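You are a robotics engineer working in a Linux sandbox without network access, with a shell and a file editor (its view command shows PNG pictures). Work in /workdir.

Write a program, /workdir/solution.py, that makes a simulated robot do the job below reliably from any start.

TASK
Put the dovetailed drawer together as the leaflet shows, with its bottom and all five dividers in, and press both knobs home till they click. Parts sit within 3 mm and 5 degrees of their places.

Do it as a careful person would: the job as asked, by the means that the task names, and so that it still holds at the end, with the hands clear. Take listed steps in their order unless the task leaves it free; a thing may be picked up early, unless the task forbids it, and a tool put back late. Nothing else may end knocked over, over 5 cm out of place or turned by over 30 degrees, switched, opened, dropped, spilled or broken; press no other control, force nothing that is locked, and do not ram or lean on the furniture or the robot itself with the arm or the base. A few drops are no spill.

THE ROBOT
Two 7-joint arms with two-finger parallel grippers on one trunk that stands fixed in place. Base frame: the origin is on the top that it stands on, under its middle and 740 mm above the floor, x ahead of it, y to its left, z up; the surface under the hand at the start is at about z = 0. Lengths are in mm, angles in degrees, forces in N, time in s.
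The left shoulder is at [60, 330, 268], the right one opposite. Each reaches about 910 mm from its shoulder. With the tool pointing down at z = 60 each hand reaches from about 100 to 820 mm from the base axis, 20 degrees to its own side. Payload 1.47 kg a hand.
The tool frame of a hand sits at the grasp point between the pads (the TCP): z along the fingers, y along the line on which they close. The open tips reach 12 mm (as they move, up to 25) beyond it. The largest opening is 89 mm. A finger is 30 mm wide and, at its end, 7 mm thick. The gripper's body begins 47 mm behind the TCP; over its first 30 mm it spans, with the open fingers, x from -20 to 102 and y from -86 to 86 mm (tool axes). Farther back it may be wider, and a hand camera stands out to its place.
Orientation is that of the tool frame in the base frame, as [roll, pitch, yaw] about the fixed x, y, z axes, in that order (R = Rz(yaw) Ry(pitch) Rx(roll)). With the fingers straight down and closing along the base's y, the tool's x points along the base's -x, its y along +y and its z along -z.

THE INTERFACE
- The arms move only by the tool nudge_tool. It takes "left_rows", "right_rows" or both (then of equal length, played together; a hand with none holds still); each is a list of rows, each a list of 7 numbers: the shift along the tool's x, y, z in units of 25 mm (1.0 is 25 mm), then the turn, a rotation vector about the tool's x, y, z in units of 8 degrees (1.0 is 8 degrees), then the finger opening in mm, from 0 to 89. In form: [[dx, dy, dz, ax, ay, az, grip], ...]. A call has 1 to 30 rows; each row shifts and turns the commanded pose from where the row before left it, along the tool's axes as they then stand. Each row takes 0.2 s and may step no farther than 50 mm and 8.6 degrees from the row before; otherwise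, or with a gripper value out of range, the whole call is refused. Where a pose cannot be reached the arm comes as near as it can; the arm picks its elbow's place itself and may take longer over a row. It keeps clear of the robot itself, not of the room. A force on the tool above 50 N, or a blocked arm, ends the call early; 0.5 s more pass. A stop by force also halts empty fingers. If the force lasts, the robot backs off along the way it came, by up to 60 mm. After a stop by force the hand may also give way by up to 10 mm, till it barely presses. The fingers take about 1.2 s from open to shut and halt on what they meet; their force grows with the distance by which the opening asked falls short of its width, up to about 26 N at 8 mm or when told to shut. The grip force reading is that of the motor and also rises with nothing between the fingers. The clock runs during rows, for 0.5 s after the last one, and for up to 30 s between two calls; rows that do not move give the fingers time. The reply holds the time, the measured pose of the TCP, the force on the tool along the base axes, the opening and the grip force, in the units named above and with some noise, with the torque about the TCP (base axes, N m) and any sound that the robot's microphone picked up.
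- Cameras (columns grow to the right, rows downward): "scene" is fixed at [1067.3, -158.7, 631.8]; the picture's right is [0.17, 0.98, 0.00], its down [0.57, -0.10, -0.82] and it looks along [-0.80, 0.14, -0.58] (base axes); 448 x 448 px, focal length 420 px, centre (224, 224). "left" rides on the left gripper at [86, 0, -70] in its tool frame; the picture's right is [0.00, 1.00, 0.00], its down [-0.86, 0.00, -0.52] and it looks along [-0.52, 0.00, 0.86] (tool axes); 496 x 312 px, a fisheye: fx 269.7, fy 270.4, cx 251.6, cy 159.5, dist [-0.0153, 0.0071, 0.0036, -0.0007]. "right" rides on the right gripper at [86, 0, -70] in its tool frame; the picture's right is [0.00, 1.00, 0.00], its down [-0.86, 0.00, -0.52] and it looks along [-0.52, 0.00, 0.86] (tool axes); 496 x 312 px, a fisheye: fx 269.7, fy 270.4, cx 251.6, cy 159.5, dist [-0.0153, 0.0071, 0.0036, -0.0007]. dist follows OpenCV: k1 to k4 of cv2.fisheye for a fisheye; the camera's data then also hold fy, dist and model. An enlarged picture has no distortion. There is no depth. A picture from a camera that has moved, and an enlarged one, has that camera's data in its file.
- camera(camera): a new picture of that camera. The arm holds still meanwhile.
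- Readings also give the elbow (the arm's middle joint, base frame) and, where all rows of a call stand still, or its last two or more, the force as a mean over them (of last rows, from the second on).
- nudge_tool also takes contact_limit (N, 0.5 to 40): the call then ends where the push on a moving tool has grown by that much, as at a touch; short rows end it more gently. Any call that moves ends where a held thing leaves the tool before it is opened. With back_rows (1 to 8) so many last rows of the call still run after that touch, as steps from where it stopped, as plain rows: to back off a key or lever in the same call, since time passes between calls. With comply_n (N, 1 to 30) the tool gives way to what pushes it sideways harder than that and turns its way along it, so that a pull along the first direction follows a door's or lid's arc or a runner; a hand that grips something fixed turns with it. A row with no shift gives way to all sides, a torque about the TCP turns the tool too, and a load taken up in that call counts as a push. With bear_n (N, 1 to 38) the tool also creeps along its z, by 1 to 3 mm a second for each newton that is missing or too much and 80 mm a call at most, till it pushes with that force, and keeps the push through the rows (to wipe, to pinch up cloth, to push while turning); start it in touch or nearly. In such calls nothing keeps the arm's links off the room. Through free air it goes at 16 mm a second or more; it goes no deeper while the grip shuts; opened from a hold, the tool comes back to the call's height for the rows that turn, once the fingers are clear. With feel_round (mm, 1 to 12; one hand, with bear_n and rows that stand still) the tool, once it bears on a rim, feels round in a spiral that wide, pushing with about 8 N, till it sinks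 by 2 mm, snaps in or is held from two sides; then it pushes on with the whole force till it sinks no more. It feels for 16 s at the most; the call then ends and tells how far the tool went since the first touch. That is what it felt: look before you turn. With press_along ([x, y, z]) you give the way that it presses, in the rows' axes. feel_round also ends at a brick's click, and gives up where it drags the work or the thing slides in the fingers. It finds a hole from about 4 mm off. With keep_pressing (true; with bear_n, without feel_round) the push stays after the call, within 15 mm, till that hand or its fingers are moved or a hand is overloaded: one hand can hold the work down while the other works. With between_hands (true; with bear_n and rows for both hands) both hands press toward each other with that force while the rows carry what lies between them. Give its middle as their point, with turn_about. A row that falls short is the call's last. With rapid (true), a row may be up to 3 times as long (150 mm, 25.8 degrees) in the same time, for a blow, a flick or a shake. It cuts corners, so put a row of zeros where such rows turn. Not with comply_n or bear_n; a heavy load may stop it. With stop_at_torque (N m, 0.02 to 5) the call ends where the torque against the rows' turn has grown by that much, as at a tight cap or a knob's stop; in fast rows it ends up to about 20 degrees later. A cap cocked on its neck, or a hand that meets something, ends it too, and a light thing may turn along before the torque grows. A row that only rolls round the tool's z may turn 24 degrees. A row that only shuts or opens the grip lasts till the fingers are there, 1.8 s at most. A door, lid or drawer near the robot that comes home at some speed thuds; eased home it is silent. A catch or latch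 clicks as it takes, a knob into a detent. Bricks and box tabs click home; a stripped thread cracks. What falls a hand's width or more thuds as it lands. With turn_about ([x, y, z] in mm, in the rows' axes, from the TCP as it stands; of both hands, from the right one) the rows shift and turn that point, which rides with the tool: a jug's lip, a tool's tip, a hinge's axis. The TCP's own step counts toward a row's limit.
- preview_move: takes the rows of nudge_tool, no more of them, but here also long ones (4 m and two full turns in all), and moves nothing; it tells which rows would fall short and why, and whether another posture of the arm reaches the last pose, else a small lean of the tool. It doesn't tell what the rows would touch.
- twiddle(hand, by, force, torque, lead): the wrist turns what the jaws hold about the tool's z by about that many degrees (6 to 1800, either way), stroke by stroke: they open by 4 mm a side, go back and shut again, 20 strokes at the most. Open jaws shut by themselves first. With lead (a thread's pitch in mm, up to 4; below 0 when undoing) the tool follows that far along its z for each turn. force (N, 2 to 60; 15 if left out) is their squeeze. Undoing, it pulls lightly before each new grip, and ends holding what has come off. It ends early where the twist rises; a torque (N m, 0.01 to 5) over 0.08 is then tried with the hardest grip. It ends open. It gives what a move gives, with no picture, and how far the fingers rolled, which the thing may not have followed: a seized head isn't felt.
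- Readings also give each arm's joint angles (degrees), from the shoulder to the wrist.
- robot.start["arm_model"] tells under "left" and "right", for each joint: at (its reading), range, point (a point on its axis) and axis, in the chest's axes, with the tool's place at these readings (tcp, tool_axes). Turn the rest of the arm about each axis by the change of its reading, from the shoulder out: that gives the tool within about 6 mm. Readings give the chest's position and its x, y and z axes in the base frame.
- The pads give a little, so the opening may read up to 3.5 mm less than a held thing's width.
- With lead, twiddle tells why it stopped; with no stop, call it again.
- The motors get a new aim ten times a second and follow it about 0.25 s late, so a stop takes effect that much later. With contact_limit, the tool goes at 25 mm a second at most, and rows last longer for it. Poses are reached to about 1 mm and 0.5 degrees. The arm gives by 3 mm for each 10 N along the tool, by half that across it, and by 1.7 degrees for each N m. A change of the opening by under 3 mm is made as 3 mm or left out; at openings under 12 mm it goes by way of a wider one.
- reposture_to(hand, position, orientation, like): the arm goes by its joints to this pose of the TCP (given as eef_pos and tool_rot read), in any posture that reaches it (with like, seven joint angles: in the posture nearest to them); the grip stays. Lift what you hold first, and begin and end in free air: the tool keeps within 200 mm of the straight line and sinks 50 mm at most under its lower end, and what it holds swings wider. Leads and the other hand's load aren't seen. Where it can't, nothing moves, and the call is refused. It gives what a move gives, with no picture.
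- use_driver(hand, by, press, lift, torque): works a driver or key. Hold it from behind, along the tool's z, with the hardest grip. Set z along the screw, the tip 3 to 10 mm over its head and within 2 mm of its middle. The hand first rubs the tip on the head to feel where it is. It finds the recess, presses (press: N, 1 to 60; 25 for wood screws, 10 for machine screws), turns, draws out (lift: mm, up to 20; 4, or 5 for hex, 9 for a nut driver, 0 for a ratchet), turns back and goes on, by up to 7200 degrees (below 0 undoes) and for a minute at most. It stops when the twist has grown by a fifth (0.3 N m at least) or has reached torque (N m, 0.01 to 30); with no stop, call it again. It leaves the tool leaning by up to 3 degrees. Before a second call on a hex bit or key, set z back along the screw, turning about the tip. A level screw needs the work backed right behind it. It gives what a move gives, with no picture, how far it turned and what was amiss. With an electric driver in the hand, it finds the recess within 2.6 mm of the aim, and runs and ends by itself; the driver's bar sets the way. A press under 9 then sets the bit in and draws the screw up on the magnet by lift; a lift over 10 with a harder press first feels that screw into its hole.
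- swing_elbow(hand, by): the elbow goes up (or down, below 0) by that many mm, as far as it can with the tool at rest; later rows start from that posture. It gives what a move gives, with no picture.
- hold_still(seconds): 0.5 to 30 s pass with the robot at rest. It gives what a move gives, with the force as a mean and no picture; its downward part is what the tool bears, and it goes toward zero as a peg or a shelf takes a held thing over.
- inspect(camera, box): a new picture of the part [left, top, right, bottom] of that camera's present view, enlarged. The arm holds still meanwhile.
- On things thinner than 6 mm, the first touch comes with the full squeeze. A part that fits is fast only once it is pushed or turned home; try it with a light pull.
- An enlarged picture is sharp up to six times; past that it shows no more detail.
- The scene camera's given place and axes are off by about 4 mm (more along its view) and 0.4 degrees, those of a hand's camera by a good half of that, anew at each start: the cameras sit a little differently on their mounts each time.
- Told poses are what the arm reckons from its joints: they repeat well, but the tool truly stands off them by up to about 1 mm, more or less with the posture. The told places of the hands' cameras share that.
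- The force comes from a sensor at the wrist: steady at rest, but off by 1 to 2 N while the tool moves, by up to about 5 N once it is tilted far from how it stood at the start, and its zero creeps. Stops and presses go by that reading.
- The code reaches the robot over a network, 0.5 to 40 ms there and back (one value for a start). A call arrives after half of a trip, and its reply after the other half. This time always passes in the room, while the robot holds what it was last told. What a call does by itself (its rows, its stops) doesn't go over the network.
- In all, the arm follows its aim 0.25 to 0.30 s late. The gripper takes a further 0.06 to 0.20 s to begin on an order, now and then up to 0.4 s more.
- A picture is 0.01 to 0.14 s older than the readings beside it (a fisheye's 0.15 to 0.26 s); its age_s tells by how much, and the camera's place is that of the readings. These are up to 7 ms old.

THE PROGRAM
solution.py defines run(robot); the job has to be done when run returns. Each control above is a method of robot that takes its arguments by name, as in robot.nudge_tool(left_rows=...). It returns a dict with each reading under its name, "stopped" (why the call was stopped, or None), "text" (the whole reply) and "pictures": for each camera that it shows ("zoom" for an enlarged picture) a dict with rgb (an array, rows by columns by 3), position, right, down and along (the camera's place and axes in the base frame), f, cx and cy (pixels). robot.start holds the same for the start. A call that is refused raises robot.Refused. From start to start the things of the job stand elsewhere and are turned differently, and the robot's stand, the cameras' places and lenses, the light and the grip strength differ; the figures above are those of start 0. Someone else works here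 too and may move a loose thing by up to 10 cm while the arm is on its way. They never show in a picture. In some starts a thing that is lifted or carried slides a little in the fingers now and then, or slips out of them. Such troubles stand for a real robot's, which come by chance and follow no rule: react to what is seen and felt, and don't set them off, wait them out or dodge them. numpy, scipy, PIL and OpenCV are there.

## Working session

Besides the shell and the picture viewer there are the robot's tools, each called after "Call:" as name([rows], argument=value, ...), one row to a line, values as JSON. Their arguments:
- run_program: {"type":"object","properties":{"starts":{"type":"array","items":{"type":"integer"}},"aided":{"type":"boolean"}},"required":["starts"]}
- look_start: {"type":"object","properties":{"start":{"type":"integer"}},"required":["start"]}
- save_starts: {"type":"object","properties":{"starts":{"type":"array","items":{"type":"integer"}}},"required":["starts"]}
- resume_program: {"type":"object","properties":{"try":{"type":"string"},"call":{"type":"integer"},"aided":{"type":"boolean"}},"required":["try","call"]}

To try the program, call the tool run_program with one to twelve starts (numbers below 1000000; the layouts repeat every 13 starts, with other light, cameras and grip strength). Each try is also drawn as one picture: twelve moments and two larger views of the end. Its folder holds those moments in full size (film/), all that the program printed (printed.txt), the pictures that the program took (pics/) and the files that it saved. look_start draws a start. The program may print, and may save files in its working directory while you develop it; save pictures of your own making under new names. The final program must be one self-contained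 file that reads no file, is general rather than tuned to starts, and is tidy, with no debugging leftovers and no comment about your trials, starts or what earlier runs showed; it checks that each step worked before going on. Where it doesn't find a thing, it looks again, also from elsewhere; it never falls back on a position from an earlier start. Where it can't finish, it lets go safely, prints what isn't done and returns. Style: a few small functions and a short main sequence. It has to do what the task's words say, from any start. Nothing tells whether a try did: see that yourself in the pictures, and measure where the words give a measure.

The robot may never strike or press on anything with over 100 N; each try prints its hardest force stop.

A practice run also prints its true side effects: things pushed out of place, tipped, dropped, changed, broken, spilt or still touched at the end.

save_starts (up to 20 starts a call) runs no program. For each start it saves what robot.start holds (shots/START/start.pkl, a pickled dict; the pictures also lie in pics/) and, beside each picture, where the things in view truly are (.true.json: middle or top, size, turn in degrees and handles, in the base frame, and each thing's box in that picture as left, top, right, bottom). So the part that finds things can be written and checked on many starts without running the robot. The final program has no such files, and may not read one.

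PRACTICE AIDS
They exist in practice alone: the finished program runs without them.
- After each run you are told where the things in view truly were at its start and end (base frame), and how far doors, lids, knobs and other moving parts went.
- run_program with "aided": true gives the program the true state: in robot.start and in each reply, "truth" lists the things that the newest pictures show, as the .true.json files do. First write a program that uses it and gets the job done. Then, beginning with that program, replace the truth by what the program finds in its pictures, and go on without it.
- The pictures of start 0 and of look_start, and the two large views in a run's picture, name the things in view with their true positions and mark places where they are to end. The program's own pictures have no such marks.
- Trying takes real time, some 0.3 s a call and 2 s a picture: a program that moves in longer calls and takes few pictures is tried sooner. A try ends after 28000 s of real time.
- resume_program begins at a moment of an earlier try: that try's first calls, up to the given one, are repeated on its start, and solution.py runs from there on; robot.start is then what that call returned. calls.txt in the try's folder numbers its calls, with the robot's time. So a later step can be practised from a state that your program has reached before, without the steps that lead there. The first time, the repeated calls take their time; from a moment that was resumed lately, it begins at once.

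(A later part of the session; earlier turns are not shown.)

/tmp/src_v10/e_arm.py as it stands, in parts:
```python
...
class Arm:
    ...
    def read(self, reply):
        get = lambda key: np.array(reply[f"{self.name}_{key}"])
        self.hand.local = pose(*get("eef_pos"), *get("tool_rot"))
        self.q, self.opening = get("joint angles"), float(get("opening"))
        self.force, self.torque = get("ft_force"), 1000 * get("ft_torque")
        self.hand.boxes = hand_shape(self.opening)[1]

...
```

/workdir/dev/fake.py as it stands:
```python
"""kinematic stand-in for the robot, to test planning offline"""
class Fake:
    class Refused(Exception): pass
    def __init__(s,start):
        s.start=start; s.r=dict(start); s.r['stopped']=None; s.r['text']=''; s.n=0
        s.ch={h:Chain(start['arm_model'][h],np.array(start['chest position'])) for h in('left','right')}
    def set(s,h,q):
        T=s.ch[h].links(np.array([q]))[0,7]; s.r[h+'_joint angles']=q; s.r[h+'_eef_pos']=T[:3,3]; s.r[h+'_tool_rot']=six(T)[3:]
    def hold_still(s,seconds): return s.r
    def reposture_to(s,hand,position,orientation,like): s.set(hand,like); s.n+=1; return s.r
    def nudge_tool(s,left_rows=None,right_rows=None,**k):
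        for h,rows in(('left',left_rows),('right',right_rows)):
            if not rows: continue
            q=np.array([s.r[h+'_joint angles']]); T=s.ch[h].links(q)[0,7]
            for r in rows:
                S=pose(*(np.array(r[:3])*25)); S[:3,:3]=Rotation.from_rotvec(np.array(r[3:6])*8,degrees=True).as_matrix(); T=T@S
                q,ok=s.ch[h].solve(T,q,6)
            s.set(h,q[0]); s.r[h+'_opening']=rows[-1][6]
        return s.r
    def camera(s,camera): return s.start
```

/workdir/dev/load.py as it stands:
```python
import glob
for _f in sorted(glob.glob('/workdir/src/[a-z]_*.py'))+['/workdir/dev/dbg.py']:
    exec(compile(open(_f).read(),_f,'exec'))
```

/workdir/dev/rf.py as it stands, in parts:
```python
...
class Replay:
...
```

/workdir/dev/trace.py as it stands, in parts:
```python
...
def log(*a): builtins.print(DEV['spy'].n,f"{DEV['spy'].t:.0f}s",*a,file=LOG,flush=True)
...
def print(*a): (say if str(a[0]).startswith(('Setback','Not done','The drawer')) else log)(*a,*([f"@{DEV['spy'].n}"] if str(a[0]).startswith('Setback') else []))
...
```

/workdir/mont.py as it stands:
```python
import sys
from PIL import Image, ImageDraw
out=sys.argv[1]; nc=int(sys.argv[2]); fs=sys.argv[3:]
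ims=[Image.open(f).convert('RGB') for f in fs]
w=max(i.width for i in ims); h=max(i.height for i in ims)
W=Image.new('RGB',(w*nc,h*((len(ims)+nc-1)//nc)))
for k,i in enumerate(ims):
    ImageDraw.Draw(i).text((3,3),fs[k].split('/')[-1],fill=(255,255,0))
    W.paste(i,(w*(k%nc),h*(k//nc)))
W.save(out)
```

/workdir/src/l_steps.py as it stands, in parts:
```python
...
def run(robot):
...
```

```bash
cd /workdir; cat src/c_vision.py src/h_find.py
```

```text
# ---------------------------------------------------------------- seeing

def camera_pose(picture):
    T = pose(*picture["position"])
    T[:3, :3] = Rotation.from_matrix(np.transpose([picture[k] for k in ("right", "down", "along")])).as_matrix()
    return T


class View:
    """A picture, with the camera that took it and the poses that the hands had."""

    def __init__(self, picture, camera, hands):
        self.picture, self.camera, self.hands = picture, camera, hands
        self.shapes = {hand: hand.boxes for hand in hands}
        r, g, b = np.log(cv2.GaussianBlur(picture["rgb"].astype(np.float32), (0, 0), 0.7) + 25).transpose(2, 0, 1)
        self.tones = np.dstack([(r + 2 * g + b) / 4, 1.3 * (r - b)])

    def prepare(self, bodies, balls):
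        """Make a wide view fit for searching: note the table's colour and mask the robot's own body."""
        self.logs = np.log(cv2.GaussianBlur(self.picture["rgb"].astype(np.float32), (0, 0), 0.8) + 8)
        self.redness, own = self.logs[..., 0] - self.logs[..., 2], self.covered(bodies, 3).astype(np.uint8)
        for centre, radius in balls:
            seen = apply(self.frame(), centre)
            if seen[2] > radius:
                size = self.picture["f"] * np.arcsin(radius / norm(seen))
                cv2.circle(own, self.project([centre])[0].astype(int).tolist(), int(size), 1, -1)
        self.own = own > 0
        counts, edges = np.histogram(self.redness[~self.own], 50, (-0.55, -0.05))
        self.camera.table_tones.append(edges[np.argmax(ndimage.gaussian_filter1d(counts, 3, mode="constant"))])
        return self

    def warmth(self):
        """How much redder than the table top each pixel is; NaN where the robot itself is in the way."""
        return np.where(self.own, np.nan, self.redness - np.median(self.camera.table_tones))

    def covered(self, bodies, margin):
        """The pixels that the boxes of these bodies cover, grown by a margin (mm)."""
        mask, corners = np.zeros(self.tones.shape[:2], np.uint8), np.indices((2, 2, 2)).reshape(3, -1).T
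        for body in bodies:
            for low, high in body.boxes + np.array([[-margin], [margin]]):
                long = np.arange(3) == np.argmax(high - low)
                for k in range(6):
                    piece = low + np.where(long, (corners + k) / 6, corners) * (high - low)
                    if apply(self.frame(body), piece)[:, 2].min() > 5:
                        cv2.fillConvexPoly(mask, cv2.convexHull(np.rint(self.project(piece, body)).astype(np.int32)), 1)
        return mask > 0

    def frame(self, body=None):
        """From the body's axes, or the base's, to the camera's."""
        T = inv(self.camera.world(self.hands))
        return T if body is None else T @ body.world(self.hands)

    def project(self, points, body=None):
        p, (x, y, z) = self.picture, apply(self.frame(body), points).T
        if p.get("model") == "fisheye":
            radius = np.hypot(x, y) + 1e-9
            angle = np.arctan2(radius, z)
            scale = angle * np.polyval([*p["dist"][::-1], 1], np.minimum(angle, 1.3) ** 2) / radius
        else:
            scale = 1 / np.maximum(z, 1e-3)
        return np.stack([p["f"] * x * scale + p["cx"] - 0.5, p.get("fy", p["f"]) * y * scale + p["cy"] - 0.5], -1)

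    def inside(self, pixels, margin=2):
        return ((pixels > margin) & (pixels < np.array(self.tones.shape[1::-1]) - 1 - margin)).all(-1)

    def hidden(self, points, bodies):
        """Which points (base frame) lie behind a box of these bodies."""
        eye, behind = self.camera.world(self.hands)[:3, 3], np.zeros(len(points), bool)
        for body in bodies:
            T = inv(body.world(self.hands))
            start = apply(T, eye)
            ray = apply(T, points) - start + 1e-9
            for low, high in self.shapes.get(body, body.boxes):
                t = (np.array([low + 0.3, high - 0.3])[:, None] - start) / ray
                behind |= np.maximum(t.min(0).max(1), 0) < np.minimum(t.max(0).min(1), 1)
        return behind


def sample(image, pixels, border=cv2.BORDER_REPLICATE):
    return cv2.remap(image, pixels.astype(np.float32), None, cv2.INTER_LINEAR, borderMode=border)


class Trace:
    """The visible edge points of one body in one view, and the contrast found across each of them."""

    OFFSETS = np.linspace(-1, 1, 61)

    def __init__(self, view, body, bodies, reach):
        self.view, self.body = view, body
        eye = inv(view.frame(body))[:3, 3]
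        points, tangents = body.outline(eye)
        pixels = view.project(points, body)
        along = view.project(points + tangents, body) - pixels
        per_mm = view.picture["f"] / norm(points - eye, axis=1)
        thinned = 0.03 + 0.5 * (np.arange(len(points)) * 0.618 % 1) ** 2  # an edge that is seen end on keeps few points
        keep = view.inside(pixels, 4) & (norm(along, axis=1) > thinned * per_mm)
        keep[keep] = ~view.hidden(apply(body.world(view.hands), points[keep]), bodies)
        self.points, self.pixels, self.per_mm = points[keep], pixels[keep], per_mm[keep]
        self.along = along[keep] / norm(along[keep], axis=1)[:, None]
        self.across = self.along[:, ::-1] * (1, -1)
        self.span = np.maximum(reach * self.per_mm, 2.5)

    def contrast(self):
        line = self.pixels[:, None] + (self.span[:, None] * self.OFFSETS)[..., None] * self.across[:, None]
        step = (np.maximum(self.span / 30, 0.7)[:, None] * self.across)[:, None]
        change = sum(sample(self.view.tones, line + side + step) - sample(self.view.tones, line + side - step)
                     for side in (self.along[:, None], -self.along[:, None]))
        return norm(change, axis=2) * self.view.inside(line)

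    def shift(self):
        """How far the points now lie from where they were traced, in spans."""
        return ((self.view.project(self.points, self.body) - self.pixels) * self.across).sum(1) / self.span


def vote(contrast, slopes, start):
    """The step of the unknowns that lays the most points on edges, by a random search."""
    moving = slopes.any(1)
    if not moving.any():
        return 0
    rng, rows, slopes = np.random.default_rng(0), np.arange(moving.sum()), slopes[moving]
    worth = np.pad(contrast[moving] / (contrast[moving] + 0.25), ((0, 0), (1, 1)))
    best = np.zeros(len(start))
    for spread in (1.5, 1, 1, 0.3):
        shape = (700, len(start))
        steps = best + rng.normal(size=shape) * spread * 0.1 ** rng.integers(0, 3, shape)
        steps[0] = best
        cells = np.clip(np.rint(steps @ slopes.T * 30).astype(int) + 31, 0, 62)
        best = steps[np.argmax(worth[rows, cells].mean(1) - 0.004 * ((steps + start) ** 2).sum(1))]
    return best


def settle(contrast, slopes, start, span, per_mm):
    """The step of the unknowns that best lays the points on the nearest strong edges."""
    peak = np.argmax(contrast[:, 1:-1] * (contrast[:, 1:-1] >= np.maximum(contrast[:, 2:], contrast[:, :-2]))
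                     * np.exp(-Trace.OFFSETS[1:-1] ** 2 * 1.5), 1) + 1
    strength, found = contrast[np.arange(len(peak)), peak], Trace.OFFSETS[peak] * span
    slopes, step = slopes * span[:, None], np.zeros(len(start))
    noise = np.hypot(0.5, 0.15 * per_mm)
    for width in (4, 2, 1.5, 1.5):
        weight = strength ** 2 / (strength ** 2 + 0.02) / (1 + ((found - slopes @ step) / noise / width) ** 2) ** 2
        pull = slopes.T * weight / noise ** 2 / 4
        step = np.linalg.solve(pull @ slopes + np.eye(len(start)), pull @ found - start)
    return step, (strength > 0.1) & (abs(found - slopes @ step) < 2 * noise)


def fit(views, bodies, free, search=0, shown=None):
    """Shift the free bodies till the edges of the shown ones lie on the pictures' edges.

    free gives for each body how unsure its six coordinates are; search is how far (mm) to look first.
    Returns for each shown body which of its visible edge points were found.
    """
    shown = shown or [b for b in bodies if any(b.rides(f) for f in free) and len(b.points)]
    origin = {b: b.local for b in free}
    unsure = np.array(list(free.values()), float)

    def place(x):
        moves = unsure.copy()
        moves[unsure > 0] *= x
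        for body, move in zip(free, moves):
            body.local = origin[body] @ inv(body.pivot) @ pose(*move) @ body.pivot

    x = np.zeros((unsure > 0).sum())
    for reach in ([search, search, search / 3] if search else []) + [2, 1.2, 0.8]:
        traces = [t for t in (Trace(v, b, bodies, reach) for v in views for b in shown) if len(t.points)]
        if not traces:
            return {b: np.zeros(0, bool) for b in shown}
        contrast, slopes = np.vstack([t.contrast() for t in traces]), []
        for nudge in 0.05 * np.eye(len(x)):
            place(x + nudge)
            slopes.append(np.hstack([t.shift() for t in traces]) / 0.05)
        if reach > 2:
            for mine in (np.nonzero(unsure)[0] == k for k in range(len(free))):
                x[mine] += vote(contrast, np.transpose(slopes)[:, mine], x[mine])
        else:
            step, found = settle(contrast, np.transpose(slopes), x, np.hstack([t.span for t in traces]),
                                 np.hstack([t.per_mm for t in traces]))
            x = x + step
        place(x)
    owner = np.hstack([[shown.index(t.body)] * len(t.points) for t in traces])
    return {b: found[owner == i] for i, b in enumerate(shown)}


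def share(found):
    return found.sum() / max(len(found), 20)


def weight(found):
    """The evidence for a fit: the edge points found against those missed."""
    return (found - 0.45).sum()


def untwist(views, bodies, part):
    """Find a part that has turned far between the fingers."""
    best, start = (0.7, part.local), part.local
    for angle in (7, -7, 14, -14, 21, -21, 28, -28, 35, -35, 42, -42):
        part.local = start @ inv(part.pivot) @ pose(ry=angle) @ part.pivot
        best = max(best, (share(fit(views, bodies, {part: (3, 1, 3, 0.3, 3, 0.3)}, 8)[part]), part.local), key=lambda b: b[0])
    part.local = best[1]


def refit(views, bodies, free, search, held=None, keys=()):
    """Take the best of three fits: from where the bodies should be, with a search, and with a wide one if a key body is seen badly.

    Returns the share of each body's edges that was found.
    """
    def place(poses):
        for body, local in zip(free, poses):
            body.local = local

    def better(best, found, handicap=0):
        result = sum(map(weight, found.values())) - handicap, found, [b.local for b in free]
        place(before)
        return max(best, result, key=lambda entry: entry[0])

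    before, best = [b.local for b in free], (-np.inf,)
    for reach in {0, search}:
        best = better(best, fit(views, bodies, free, reach))
    poor = [b for b, found in best[1].items() if b in (keys or free) and len(found) > 20 and share(found) < 0.7]
    if poor:
        if held in poor:
            untwist(views, bodies, held)
        fit(views, bodies, {b: np.multiply(free[b], 3 if any(p.rides(b) for p in poor) else 1) for b in free}, 12)
        best = better(best, fit(views, bodies, free, 3), 10)
    place(best[2])
    return {b: share(found) for b, found in best[1].items()}


# ---------------------------------------------------------------- finding the parts

SURE = 0.5  # the share of its edges that has to be seen of a part
LOST = pose(x=-3000)
ASKEW = 3, 3, 3, 5, 2, 2  # how unsure the pose of a board is that leans or lies on other things
PITCH = 3
SPOTS = np.stack(np.meshgrid(np.arange(-150, 800, PITCH), np.arange(-650, 750, PITCH), 0, indexing="ij"), -1)[:, :, 0]


def ends(part, height=1, T=None):
    """Spots for enlarged pictures of the part's ends, at this share of its height."""
    T = part.world() if T is None else T
    if part.name == "knob":
        return [(apply(T, (15, 0, 0)), 60)]
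    length, _, top = part.size
    return [(point, 60) for point in apply(T, [(x, 0, top * height) for x in (15 - length / 2, length / 2 - 15)])]


def nearest(views, point, count):
    return sorted(views, key=lambda view: norm(view.picture["position"] - point))[:count]


def wood_at(views, z, known):
    """A map of where wood is at the height z: there it shows in nearly all the views."""
    total, worst, count = np.zeros((3, *SPOTS.shape[:2]), np.float32)
    for view in views:
        wood = np.maximum(np.clip((view.warmth() - 0.12) / 0.3, 0, 1), view.picture["rgb"][..., 0] > 250)
        pixels = view.project((SPOTS + (0, 0, z)).reshape(-1, 3)).reshape(*total.shape, 2)
        value = sample(wood.astype(np.float32), pixels)
        steep = norm(SPOTS - view.picture["position"], axis=2) < 1.6 * view.picture["position"][2]
        seen = view.inside(pixels) & steep & ~np.isnan(value)
        doubt = np.where(seen, (1 - value) ** 2, 0)
        total, worst, count = total + doubt, np.maximum(worst, doubt), count + seen
    wood = np.clip(1 - (total - 0.5 * worst * (count > 4)) / np.sqrt(count + 1) * 2, 0, 1) * np.minimum(count / 2, 1)
    for part in known:
        local = apply(inv(part.world()), SPOTS + (0, 0, z))
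        for low, high in part.boxes:
            wood[((local > low - 6) & (local < high + 6)).all(-1)] = 0
    return wood


def bars(wood, length, width, count):
    """Poses of the strips in the map that are most like a lone bar of this size."""
    reach = int(np.hypot(length, width) / 2 / PITCH) + 10
    cells = np.moveaxis(np.indices((2 * reach + 1, 2 * reach + 1, 1))[..., 0] - reach, 0, -1) * PITCH
    scores, half = [], np.array([length, width]) / 2
    for yaw in range(0, 180, 3):
        x, y = (abs(apply(pose(rz=-yaw), cells)[..., :2]) - half).transpose(2, 0, 1)
        zones = ((x < -4) & (y < -1), 1), ((x < 0) & (abs(y - 12) < 3), -0.7), ((abs(x - 14) < 9) & (y < -1), -0.4)
        scores.append(cv2.filter2D(wood, -1, sum(zone * weight / zone.sum() for zone, weight in zones)))
    best, yaws, found = np.max(scores, 0), np.argmax(scores, 0) * 3, []
    while len(found) < count and best.max() > 0.25:
        peak = np.unravel_index(np.argmax(best), best.shape)
        found.append(pose(*SPOTS[peak], rz=yaws[peak]))
        best[(abs(apply(inv(found[-1]), SPOTS)[..., :2]) < half + (0, 9)).all(-1)] = 0
    return found


def blobs(wood, count):
    """Poses of the patches in the map that are most like a lone thing of a knob's size."""
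    score = ndimage.gaussian_filter(wood, 6 / PITCH) - 1.5 * ndimage.gaussian_filter(wood, 20 / PITCH)
    peaks = (score == ndimage.maximum_filter(score, 9)) & (score > 0.08)
    return [pose(*spot) for spot in SPOTS[peaks][np.argsort(-score[peaks])[:count]]]


def rests(part, fallen):
    """The ways in which the part may rest, as (pose, a height at which it shows as a bar, that bar's width)."""
    _, thickness, height = part.size
    if fallen:
        return [(pose(0, side * height / 2, thickness / 2, rx=side * 90), thickness, height) for side in (1, -1)]
    return [(pose(z=12), height, 10) if thickness < 6 else (np.eye(4), height - 12, 10)]


def guesses(cell, views, part, fallen):
    """Where the part may be by the wood in the views, each as (level place, its pose on that place)."""
    known = [p for p in cell.parts if not p.rides(part)]
    if part.name == "knob":
        return [(T @ pose(rz=yaw), Knob.LYING) for T in blobs(wood_at(views, 12, known), 8) for yaw in range(0, 360, 45)]
    lead = next((p for p in cell.parts if p.parent is part), part)
    middle = apply(lead.local, lead.middle)
    ways = rests(part, fallen) if lead is part else [(pose(y=-middle[1]), middle[2] + lead.size[2] / 2 - 12, 10)]
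    return [(T @ pose(rz=flip), rest) for rest, z, width in ways
            for T in bars(wood_at(views, z, known), lead.size[0], width, 5) for flip in (0, 180)]


def likeness(cell, part, grid):
    """For each point of the grid, how well the wide views agree that it has the part's colour, from -1 to 1."""
    walnut = "divider" in part.name
    alike = [p for p in cell.parts if not walnut or p.name.endswith(("divider", "front", "knob"))]
    total, count = np.zeros((2, *grid.shape[:3]))
    for view in nearest(cell.views, grid.mean((0, 1, 2)), 10):
        tint = view.logs @ np.float32((1, -1.5, 0.5) if walnut else (0.5, 0, -0.5))
        table = np.median(tint.ravel()[np.argsort(abs(view.warmth()), axis=None)[:5000]])
        image = np.where(view.own, np.nan, np.clip((tint - table - 0.17) / 0.08, -1, 1) * ~view.covered(alike, 1))
        pixels = view.project(grid.reshape(-1, 3)).reshape(len(grid), -1, 2)
        value = np.where(view.inside(pixels), sample(image, pixels), np.nan).reshape(total.shape)
        total, count = total + np.nan_to_num(value), count + ~np.isnan(value)
    return total / np.maximum(count, 4)


def turned_over(part, middle):
    """The four poses of a board that give the same outline."""
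    return [middle @ pose(rx=rx, rz=rz) @ part.askew for rx in (0, 180) for rz in (0, 180)]


def tumbles(cell, part):
    """Poses in which a dropped board may lean or lie on other things: a random search for its colour amid other colours."""
    grid = np.moveaxis(np.mgrid[-270:270:PITCH, -270:270:PITCH, 0:140:PITCH], 0, -1) + part.last_place * (1, 1, 0)
    field, rng, half = likeness(cell, part, grid), np.random.default_rng(0), np.array(part.size) / 2
    net = np.array([(x, 0, z) for x in np.linspace(-1, 1, 9) for z in np.linspace(-1, 1, 5)])
    points = np.vstack([net * (half - 5), net[abs(net).max(1) == 1] * (half + 5)])

    def score(x):
        at = x[:, None, :3] + points @ Rotation.from_euler("xyz", x[:, 3:], degrees=True).inv().as_matrix()
        value = field[tuple(np.clip(np.rint((at - grid[0, 0, 0]) / PITCH).astype(int), 0, np.array(field.shape) - 1).T)]
        sunk, far = np.maximum(-5 - at[..., 2].min(1), 0), norm(x[:, :2] - part.last_place[:2], axis=1)
        return value[:len(net)].mean(0) - 0.6 * value[len(net):].mean(0) - sunk / 20 - (far / 500) ** 2

    x = np.hstack([rng.choice(grid[field >= min(0.3, field.max())], 20000), rng.uniform(-1, 1, (20000, 3)) * (90, 35, 90)])
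    best, found = score(x), []
    for steps, keep in ((6, 3000), (40, 400), (200, 400)):
        for _ in range(steps):
            new = x + rng.normal(size=x.shape) * (10, 10, 10, 25, 8, 8) * rng.choice((0, 0.2, 1), x.shape)
            value = score(new)
            x[value > best], best = new[value > best], np.maximum(value, best)
        x, best = (column[np.argsort(-best)[:keep]] for column in (x, best))
    while len(x) and len(found) < 3:
        found += [pose(*x[0])]
        x = x[norm(x[:, :3] - x[0, :3], axis=1) > 20]
    return [T for middle in found for T in turned_over(part, middle)]


Trial = namedtuple("Trial", "part local pivot share weight put_off", defaults=[0, 0, False])


def try_out(cell, views, trial, search, rise=0):
    """Fit a part that is not yet found from a trial pose; rise is how unsure its height is."""
    part, askew = trial.part, trial.pivot is trial.part.askew
    part.local, part.pivot = trial.local, trial.pivot
    unsure = ASKEW if askew else (4, 4, rise, 0, 0, 15) if part.name == "knob" else (5, 4, rise, 0, 0, 2)
    found = np.hstack(list(fit(nearest(views, trial.local[:3, 3], 8), cell.bodies, {part: unsure}, search).values()))
    middles = [apply(p.world(), p.middle) for p in cell.parts if p.rides(part) and len(p.points)]
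    found &= not any(body.holds(middles, 1 if askew else 5) for body in cell.parts if not body.rides(part) and len(body.points))
    local, part.local = raised(part.local, 0 if askew else trial.local[2, 3] - part.local[2, 3]), LOST
    return trial._replace(local=local, share=share(found), weight=weight(found) - 0.04 * askew * len(found))


def best_of(cell, views, trials, parts):
    """The best of these trials, or of their like: another of the parts, turned over, or a little shifted."""
    best = max((try_out(cell, views, trial, 6, 3) for trial in trials), key=lambda t: t.weight)
    variants = [best._replace(part=part, pivot=part.askew if best.pivot is best.part.askew else best.pivot) for part in parts]
    if best.pivot is best.part.askew:
        variants += [best._replace(local=T) for T in turned_over(best.part, best.local @ inv(best.pivot))]
    results = [best] + [try_out(cell, views, trial, 4, 3) for trial in variants]
    results += [try_out(cell, views, best._replace(local=pose(x, y) @ best.local), 6, 3)
                for x, y in product((-9, 0, 9), repeat=2) if 0.4 < best.share < 0.75]
    print("LOCATE", best.part.name, apply(best.local, best.part.middle), angles_of(best.local), [f"{t.part.name[0]} {t.share:.2f} {t.weight:.0f}" for t in results])
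    return max(results, key=lambda t: t.weight)


def locate(cell, parts, fallen=False, hunches=()):
    """Find these like parts in the wide views, and make sure of each from close by."""
    trials = [Trial(part, T @ rest, rest) for T, rest in guesses(cell, cell.views, parts[0], fallen) for part in parts]
    trials += [Trial(part, T, part.askew) for part in parts if fallen and part.last_place is not None for T in tumbles(cell, part)]
    trials = [try_out(cell, cell.views, trial, 10) for trial in trials]
    trials += [t._replace(share=1.2 * t.share) for t in (try_out(cell, cell.views, hunch, 10) for hunch in hunches)]
    for _ in range(4 + 2 * len(parts)):
        trials = [t for t in trials if t.part.local is LOST]
        best = max(trials, key=lambda t: t.share, default=None)
        if best is None or best.share < 0.25:
            break
        middle, yaw = apply(best.local, best.part.middle), yaw_of(best.local)
        here = [t for t in trials if norm((apply(t.local, t.part.middle) - middle)[:2]) < 30]
        trials = [t for t in trials if not any(t is h for h in here)]
        arm = cell.gaze(cell.arms, middle, (yaw + 90, yaw - 90), (55, 75) if fallen else (75, 55))
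        if not arm and not best.put_off:
            trials += [t._replace(share=t.share * (0.8 if fallen else 0.5), put_off=True) for t in here]
            continue
        close = arm.look(*ends(best.part, T=best.local)) if arm else []
        best = best_of(cell, close + cell.views if fallen or not arm else close, here, [p for p in parts if p.local is LOST])
        if best.share > (0.7 if best.part.name == "knob" else 0.6):
            best.part.local, best.part.pivot = best.local, best.pivot
            cell.close_views += close


def calibrate(cell, boards):
    """Find how the cameras truly sit on the hands, from the same boards seen from many places."""
    free = {board: (2, 2, 0, 0, 0, 1) for board in boards if board.parent is None and board.local is not LOST}
    if free:
        free.update({arm.camera: (2.5, 2.5, 5, 0.3, 0.3, 0.3) for arm in cell.arms})
        fit(cell.views + cell.close_views, cell.bodies, free, 6)
```

```bash
cd /workdir; grep -n "LOCATE" runs/041_start121/log.txt | head -20; python3 dev/fl.py 041_start121 130 225 | cut -c1-200; cat dev/case.py; cat dev/dbg.py | head -40
```

```text
60:86 137s LOCATE rack [391.1 198.6  13. ] [0.0, -0.0, -71.01539815726413] ['r 0.89 359', 'r 0.89 361']
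68:96 154s LOCATE front [147.4 -55.5  31. ] [0.0, -0.0, 77.44741711211843] ['f 0.71 101', 'f 0.72 104', 'f 0.52 26', 'f 0.72 103', 'f 0.26 -60', 'f 0.51 23', 'f 0.72 103', 'f 0.71 101', 'f 0.23 -84', 'f 0.23 -82', 'f 0.53 30']
75:106 189s LOCATE back [ 347.4 -336.    25. ] [0.0, -0.0, 174.4762666485979] ['b 0.77 163', 'b 0.77 161']
80:114 215s LOCATE left side [ 319.6 -260.6   31. ] [0.0, -0.0, -2.0835097954320405] ['l 0.81 176', 'l 0.81 176', 'r 0.79 109']
83:120 221s LOCATE right side [ 277.6 -195.3   31. ] [0.0, -0.0, 1.2832255619224808] ['r 0.93 154', 'r 0.94 156']
88:127 258s LOCATE knob [ 422.6 -101.3   12.9] [-9.121041159540413e-16, 15.499999999999996, 103.70449325808278] ['k 0.93 110', 'k 0.94 112', 'k 0.94 112']
95:135 273s LOCATE knob [432.5 275.8  12.9] [4.340921765229593e-16, 15.499999999999996, 122.69930121810856] ['k 0.67 23', 'k 0.68 24', 'k 0.00 -70', 'k 0.00 -59', 'k 0.63 18', 'k 0.82 28', 'k 0.64 20', 'k 0.67 23', 'k 0.80 22', 'k 0.43 -2', 'k 0.39 -7']
135 LOCATE knob [432.5 275.8 12.9] [4.340921765229593e-16, 15.499999999999996, 122.69930121810856] ['k 0.67 23', 'k 0.68 24', 'k 0.00 -70', 'k 0.00 -59', 
135 >> stand_front front
135 >> choose_site
135 >> relay knob
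135 >> pick right knob
142 F1/2v kno .91[1.2 -0.8 0.6]0.0/75
146 F3/2v kno .99[1.3 -0.6 -0.1]0.2/75
156 >> put_down right
166 F5/2v kno .90[0.4 -0.3 0.2]-37.2/75
166 >> pick left front
175 F7/3v fro .83[-0.2 0.6 0.3]-0.3
179 F9/2v fro .78[-0.9 0.6 0.3]-0.4
186 >> put_down left
190 F11/1v fro 1[0.1 0.9 -0.5]0.1
198 F13/3v fro .84[0 1.1 0.4]0.1
198 >> drop_in left side
198 >> pick left left side
204 F15/3v ls .93[-0.3 0.8 0.3]-0.1
209 F17/3v ls .91[-0.1 0.9 0.5]-0.1
219 F19/1v fro .83[-0.4 0.6 0.4]0.2 ls .92[1.1 1 0.5]-0.1
"""Case(run): the last survey of a run, with what was known after it"""
exec(open('/workdir/dev/rf.py').read().split("if __name__")[0])
import re
class Case(Replay):
    def __init__(s,d):
        super().__init__(d)
        st=sorted(glob.glob(s.d+'/state_*.pkl'),key=lambda f:int(f.split('_')[-1][:-4]))
        lines=open(s.d+'/log.txt').read().split('\n')
        i,l=[(i,l) for i,l in enumerate(lines) if re.search('(divider|bottom) has slipped',l)][-1]; s.n=int(l.split()[0])
        s.drop=np.array(re.search(r'pos \[(.*?)\]',[x for x in lines[:i] if ' pos [' in x][-1]).group(1).split(),float)
        name=re.search('the (.*) has slipped',l).group(1)
        before=pickle.load(open([f for f in st if int(f.split('_')[-1][:-4])<s.n][-1],'rb')); S=pickle.load(open(st[-1],'rb')); s.S=S
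        s.set(before['bodies']); s.part=[p for _,p in leaflet(s.kit) if p.parent is not s.kit.drawer][0]; assert s.part.name==name
        rack=s.kit.rack.local
        s.set(S['bodies']); s.kit.rack.local=rack
        for b in s.B:
            if b.local[0,3]<-2900: b.local=LOST
        s.found=s.part.local; s.part.local=LOST; s.part.parent=None
        A={a.name:a for a in s.cell.arms}
        for a,x in zip(s.cell.arms,S['arms']): a.aim,a.grip,a.mount,a.home,a.camera.table_tones=x
        s.views=[]
        for p,h,H,own in pickle.load(open(s.d+'/views.pkl','rb')):
            v=View(s.pic(p),A[h].camera,{A[n].hand:T for n,T in H.items()}); v.prepare([],[]); v.own=np.unpackbits(own)[:v.own.size].reshape(v.own.shape)>0; s.views.append(v)
        s.cell.views=s.views
        s.cell.ground=Ground(s.cell.room,s.views,s.kit.parts)
RUNS=['039_start96','039_start97','039_start98','039_start101','039_start102','039_start103','039_start105','039_start106','040_start117','039_start95','039_start104']
"""development helpers (not part of the final program)"""
import pickle, sys, glob
from PIL import Image
np.set_printoptions(precision=2, suppress=True, linewidth=170)
def overlay(view, bodies, shown=None, k=2):
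    im=cv2.resize(view.picture['rgb'],None,fx=k,fy=k,interpolation=cv2.INTER_CUBIC).copy()
    for b in shown or bodies:
        if not b.size: continue
        t=Trace(view,b,bodies,1)
        for p,a in zip(t.pixels,t.along):
            q=(p+0.5)*k-0.5
            cv2.line(im,tuple(np.rint((q-a*1.2)*16).astype(int)),tuple(np.rint((q+a*1.2)*16).astype(int)),(0,255,0),1,cv2.LINE_AA,4)
    return im
def tile(ims,nc,name='pics/m.png'):
    h=max(i.shape[0] for i in ims); w=max(i.shape[1] for i in ims)
    W=np.zeros((h*((len(ims)+nc-1)//nc),w*nc,3),np.uint8)
    for k,i in enumerate(ims): W[h*(k//nc):h*(k//nc)+i.shape[0],w*(k%nc):w*(k%nc)+i.shape[1]]=i
    Image.fromarray(W).save(name)
def six(T): return np.r_[T[:3,3],angles_of(T)]
def true_pose(t):
    c=t['centre']; n=t['name']; yaw=t['yaw']+(90 if 'side' in n else 0)
    return pose(c[0],c[1],t['foot_top_z'][0],rz=yaw)
```

```bash
cd /workdir; sed -n '85,100p' runs/041_start121/calls.txt | cut -c1-150; cat > /tmp/f1.py <<'EOF'
exec(open('/workdir/dev/rf.py').read().split("if __name__")[0])
R=Replay('041_start121')
fs=[f for k,f in R.files.items() if 86<int(k[:3])<=96]; print(fs)
import subprocess; subprocess.run(['python3','mont.py','pics/m.png','3',*fs])
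EOF
python3 /tmp/f1.py; grep -h "LOCATE front" runs/03[5-9]*/log.txt runs/04*/log.txt | sed 's/.*LOCATE front//' | awk -F"'" '{print $2}' | sort | awk '{print $2}' | uniq -c | tr '\n' ';'
```

```text
85 136.8 s inspect
86 136.8 s inspect
87 144.1 s reposture_to
88 146.0 s reposture_to
89 147.9 s nudge_tool
90 149.8 s reposture_to
91 151.5 s reposture_to
92 153.3 s reposture_to
93 154.3 s hold_still
94 154.3 s camera
95 154.3 s inspect
96 154.3 s inspect
97 180.6 s reposture_to
98 182.4 s reposture_to
99 184.1 s reposture_to
100 184.8 s nudge_tool
['/workdir/runs/041_start121/pics/117_left.png', '/workdir/runs/041_start121/pics/118_zoom.png', '/workdir/runs/041_start121/pics/119_zoom.png']
      1 0.21;      1 0.29;      1 0.35;      1 0.71;      1 0.74;      1 0.84;      1 0.90;      1 0.91;      1 0.94;      3 0.95;      4 0.96;     10 0.97;     14 0.98;     29 0.99;      9 1.00;
```

View /workdir/pics/m.png

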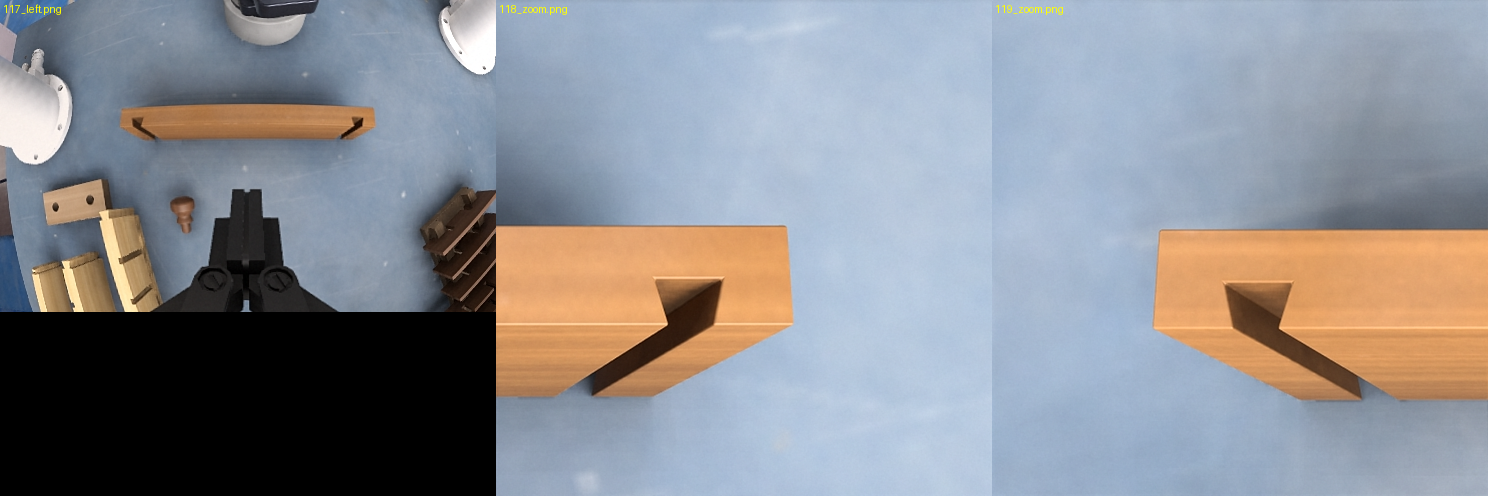

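```bash
cd /workdir; python3 dev/fl.py 041_start121 345 400 m | cut -c1-190 | head -50; cat > /tmp/g.py <<'EOF'
import glob,re,collections,numpy as np
C=collections.Counter(); F=[]
for d in sorted(glob.glob('/workdir/runs/0[34]*_start*')):
    if int(d.split('/')[-1][:3])<35: continue
    try: L=open(d+'/log.txt').read().split('\n'); calls={int(l.split()[0]):l.split()[3] for l in open(d+'/calls.txt')}
    except Exception as e: continue
    last=None
    for i,l in enumerate(L):
        m=re.match(r'(\d+) \S+ LOCATE ([a-z ]+) \[',l)
        if m:
            n=int(m[1]); C[m[2],calls.get(n)=='inspect' and n!=last]+=1; last=n
        m=re.match(r'(\d+) \S+ FEEL (\S+) (\S+) \[(.*)\]',l)
        if m: F.append((float(m[2])-float(m[3]),float(m[4].split()[2]),float(m[2])))
print(sorted(C.items())); F=np.array(sorted(F)); np.set_printoptions(precision=1,suppress=True,linewidth=200); print(len(F)); print(F[(F[:,0]>1.2)&(F[:,0]<5)].T)
EOF
python3 /tmp/g.py
```

```text
345 F42/6v fro .49[-0.6 -3.3 -0.4]-0.3/81 ls .75[0.4 1.1 1.1]-0.4/19
346 nudge l n17 pos [222.9 -9.6 161.2] rot [-179.9 27.5 -89.6] F [0.3 0.7 -0.2] o 14.1 
346 Setback: the drawer is not where it was @346
346 >> stand_clear
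347 nudge l n7 pos [222.8 -56.7 249.9] rot [180 27.5 -89.6] F [0.3 0.7 -0.4] o 14.1 
348 repos r n0 pos [302 -419.6 504.5] rot [-179.7 -3 -19.9] F [-0.3 -0.6 -0.3] o 0.0 
348 REFUSED reposture_to it found no way there; nothing moved [45 -20 0 35 0 35 0] [72.1 11.6 -0.1 98.2 -8.1 96.7 -16.6] left [-20.4 -33.1 -0.2 100.2 0.3 
349 repos l n0 pos [313.3 -148.5 504.1] rot [-170 -19.2 -77.9] F [0.7 -0.2 -0.3] o 14.1 
350 repos l n0 pos [321.4 -54.6 836.8] rot [-156 -65.8 -80.1] F [1.2 -1 0.5] o 14.1 
351 repos l n0 pos [264.5 82.6 1012.7] rot [-26.9 -79.8 157.3] F [2.3 -0.9 0.9] o 14.1 
352 repos l n0 pos [132.4 257 1128.9] rot [0.1 -50.1 134.7] F [2.4 -0.6 1.1] o 14.1 
352 >> drop_in left side
352 Setback: no arm can bring the left side to its place @352
352 >> stand_clear
353 nudge l n7 pos [78.2 311.3 1064.3] rot [0.1 -50.1 134.8] F [2.4 -0.5 1] o 14.1 
354 repos l n0 pos [133.2 257.4 1129] rot [0.1 -50.1 134.8] F [2 -0.7 1.4] o 14.1 
354 >> drop_in left side
354 Setback: no arm can bring the left side to its place @354
354 >> stand_clear
355 nudge l n7 pos [78.9 310.8 1064.3] rot [0.1 -50.2 134.8] F [2.6 -0.8 1.4] o 14.1 
356 repos l n0 pos [133.2 257 1129] rot [0.1 -50.1 134.8] F [1.8 -0.5 1] o 14.1 
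356 >> set_aside left
356 >> put_down left
357 repos l n0 pos [572.4 113 747.4] rot [-153.4 -61.6 -52.9] F [0.4 0.9 0.2] o 14.1 
358 repos l n0 pos [578.5 321.1 230] rot [-180 -0.2 -29.3] F [0.3 0 -0.3] o 14.1 
362 F46/3v ls .73[-0.3 0.2 1.1]-1.3/47
363 nudge l n6 pos [579.1 319 123.3] rot [179.6 -1.1 -29] F [-0.5 0 0.8] o 14.1 @ 6 (left hand): the force on the tool passed its limit at 50 N (the readings are from after 
364 nudge l n30 lim3 pos [579.6 319.4 123] rot [179.8 -1.2 -29.1] F [0.7 -0.4 0.8] o 14.1 @ 4 (left hand): TOUCH
365 nudge l n1 pos [579.2 318.8 123.6] rot [179.4 -0.9 -29] F [-0.4 0 1.9] o 25.9 
366 nudge l n6 pos [580 320.9 250.5] rot [179.4 -0.7 -29.1] F [0.3 -0.3 0.5] o 25.9 
370 F50/3v ls .35[-27 -28.2 84.6]10.0
370 Setback: the left side is not where it was @370
370 ENDED 370 SystemError('too many setbacks')
[(('back', True), 123), (('bottom', True), 34), (('drawer', True), 69), (('front', True), 78), (('knob', False), 1), (('knob', True), 412), (('left side', True), 87), (('long divider', False), 1), (('long divider', True), 49), (('rack', True), 134), (('right side', True), 89), (('short divider', True), 108)]
149
[[  1.2   1.2   1.3   1.3   1.3   1.4   1.6   1.6   1.7   1.7   1.7   1.8   1.8   1.8   2.    2.1   2.2   2.3   2.3   2.6   2.7   3.    3.5   3.6   3.7   3.8   3.8   3.8   3.9   3.9   4.1   4.1
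    4.2   4.4   4.9   4.9]
 [  1.4   2.9  -1.4  -1.4   1.2  -1.   -1.   -0.1  -1.4   0.2   3.3   2.4   2.8   2.9   3.   -1.1  -0.1  -0.1  -1.6  -0.4  -0.4  -0.1   0.3   0.2   0.1  -1.3   0.3   0.   -1.4  -1.4  -0.7  -1.2
   -0.8   0.    0.1  -1.8]
 [ 61.2  61.2  64.8  56.6  61.2  71.8  71.   20.6  61.9  18.9  49.   61.2  61.7  61.7  61.7  62.1  69.5  77.6  53.2  19.4  73.   18.9  19.5  55.2  20.1 115.   47.5  19.3  61.9  64.8  71.8  56.6
   19.2  19.1  19.2  71. ]]
```

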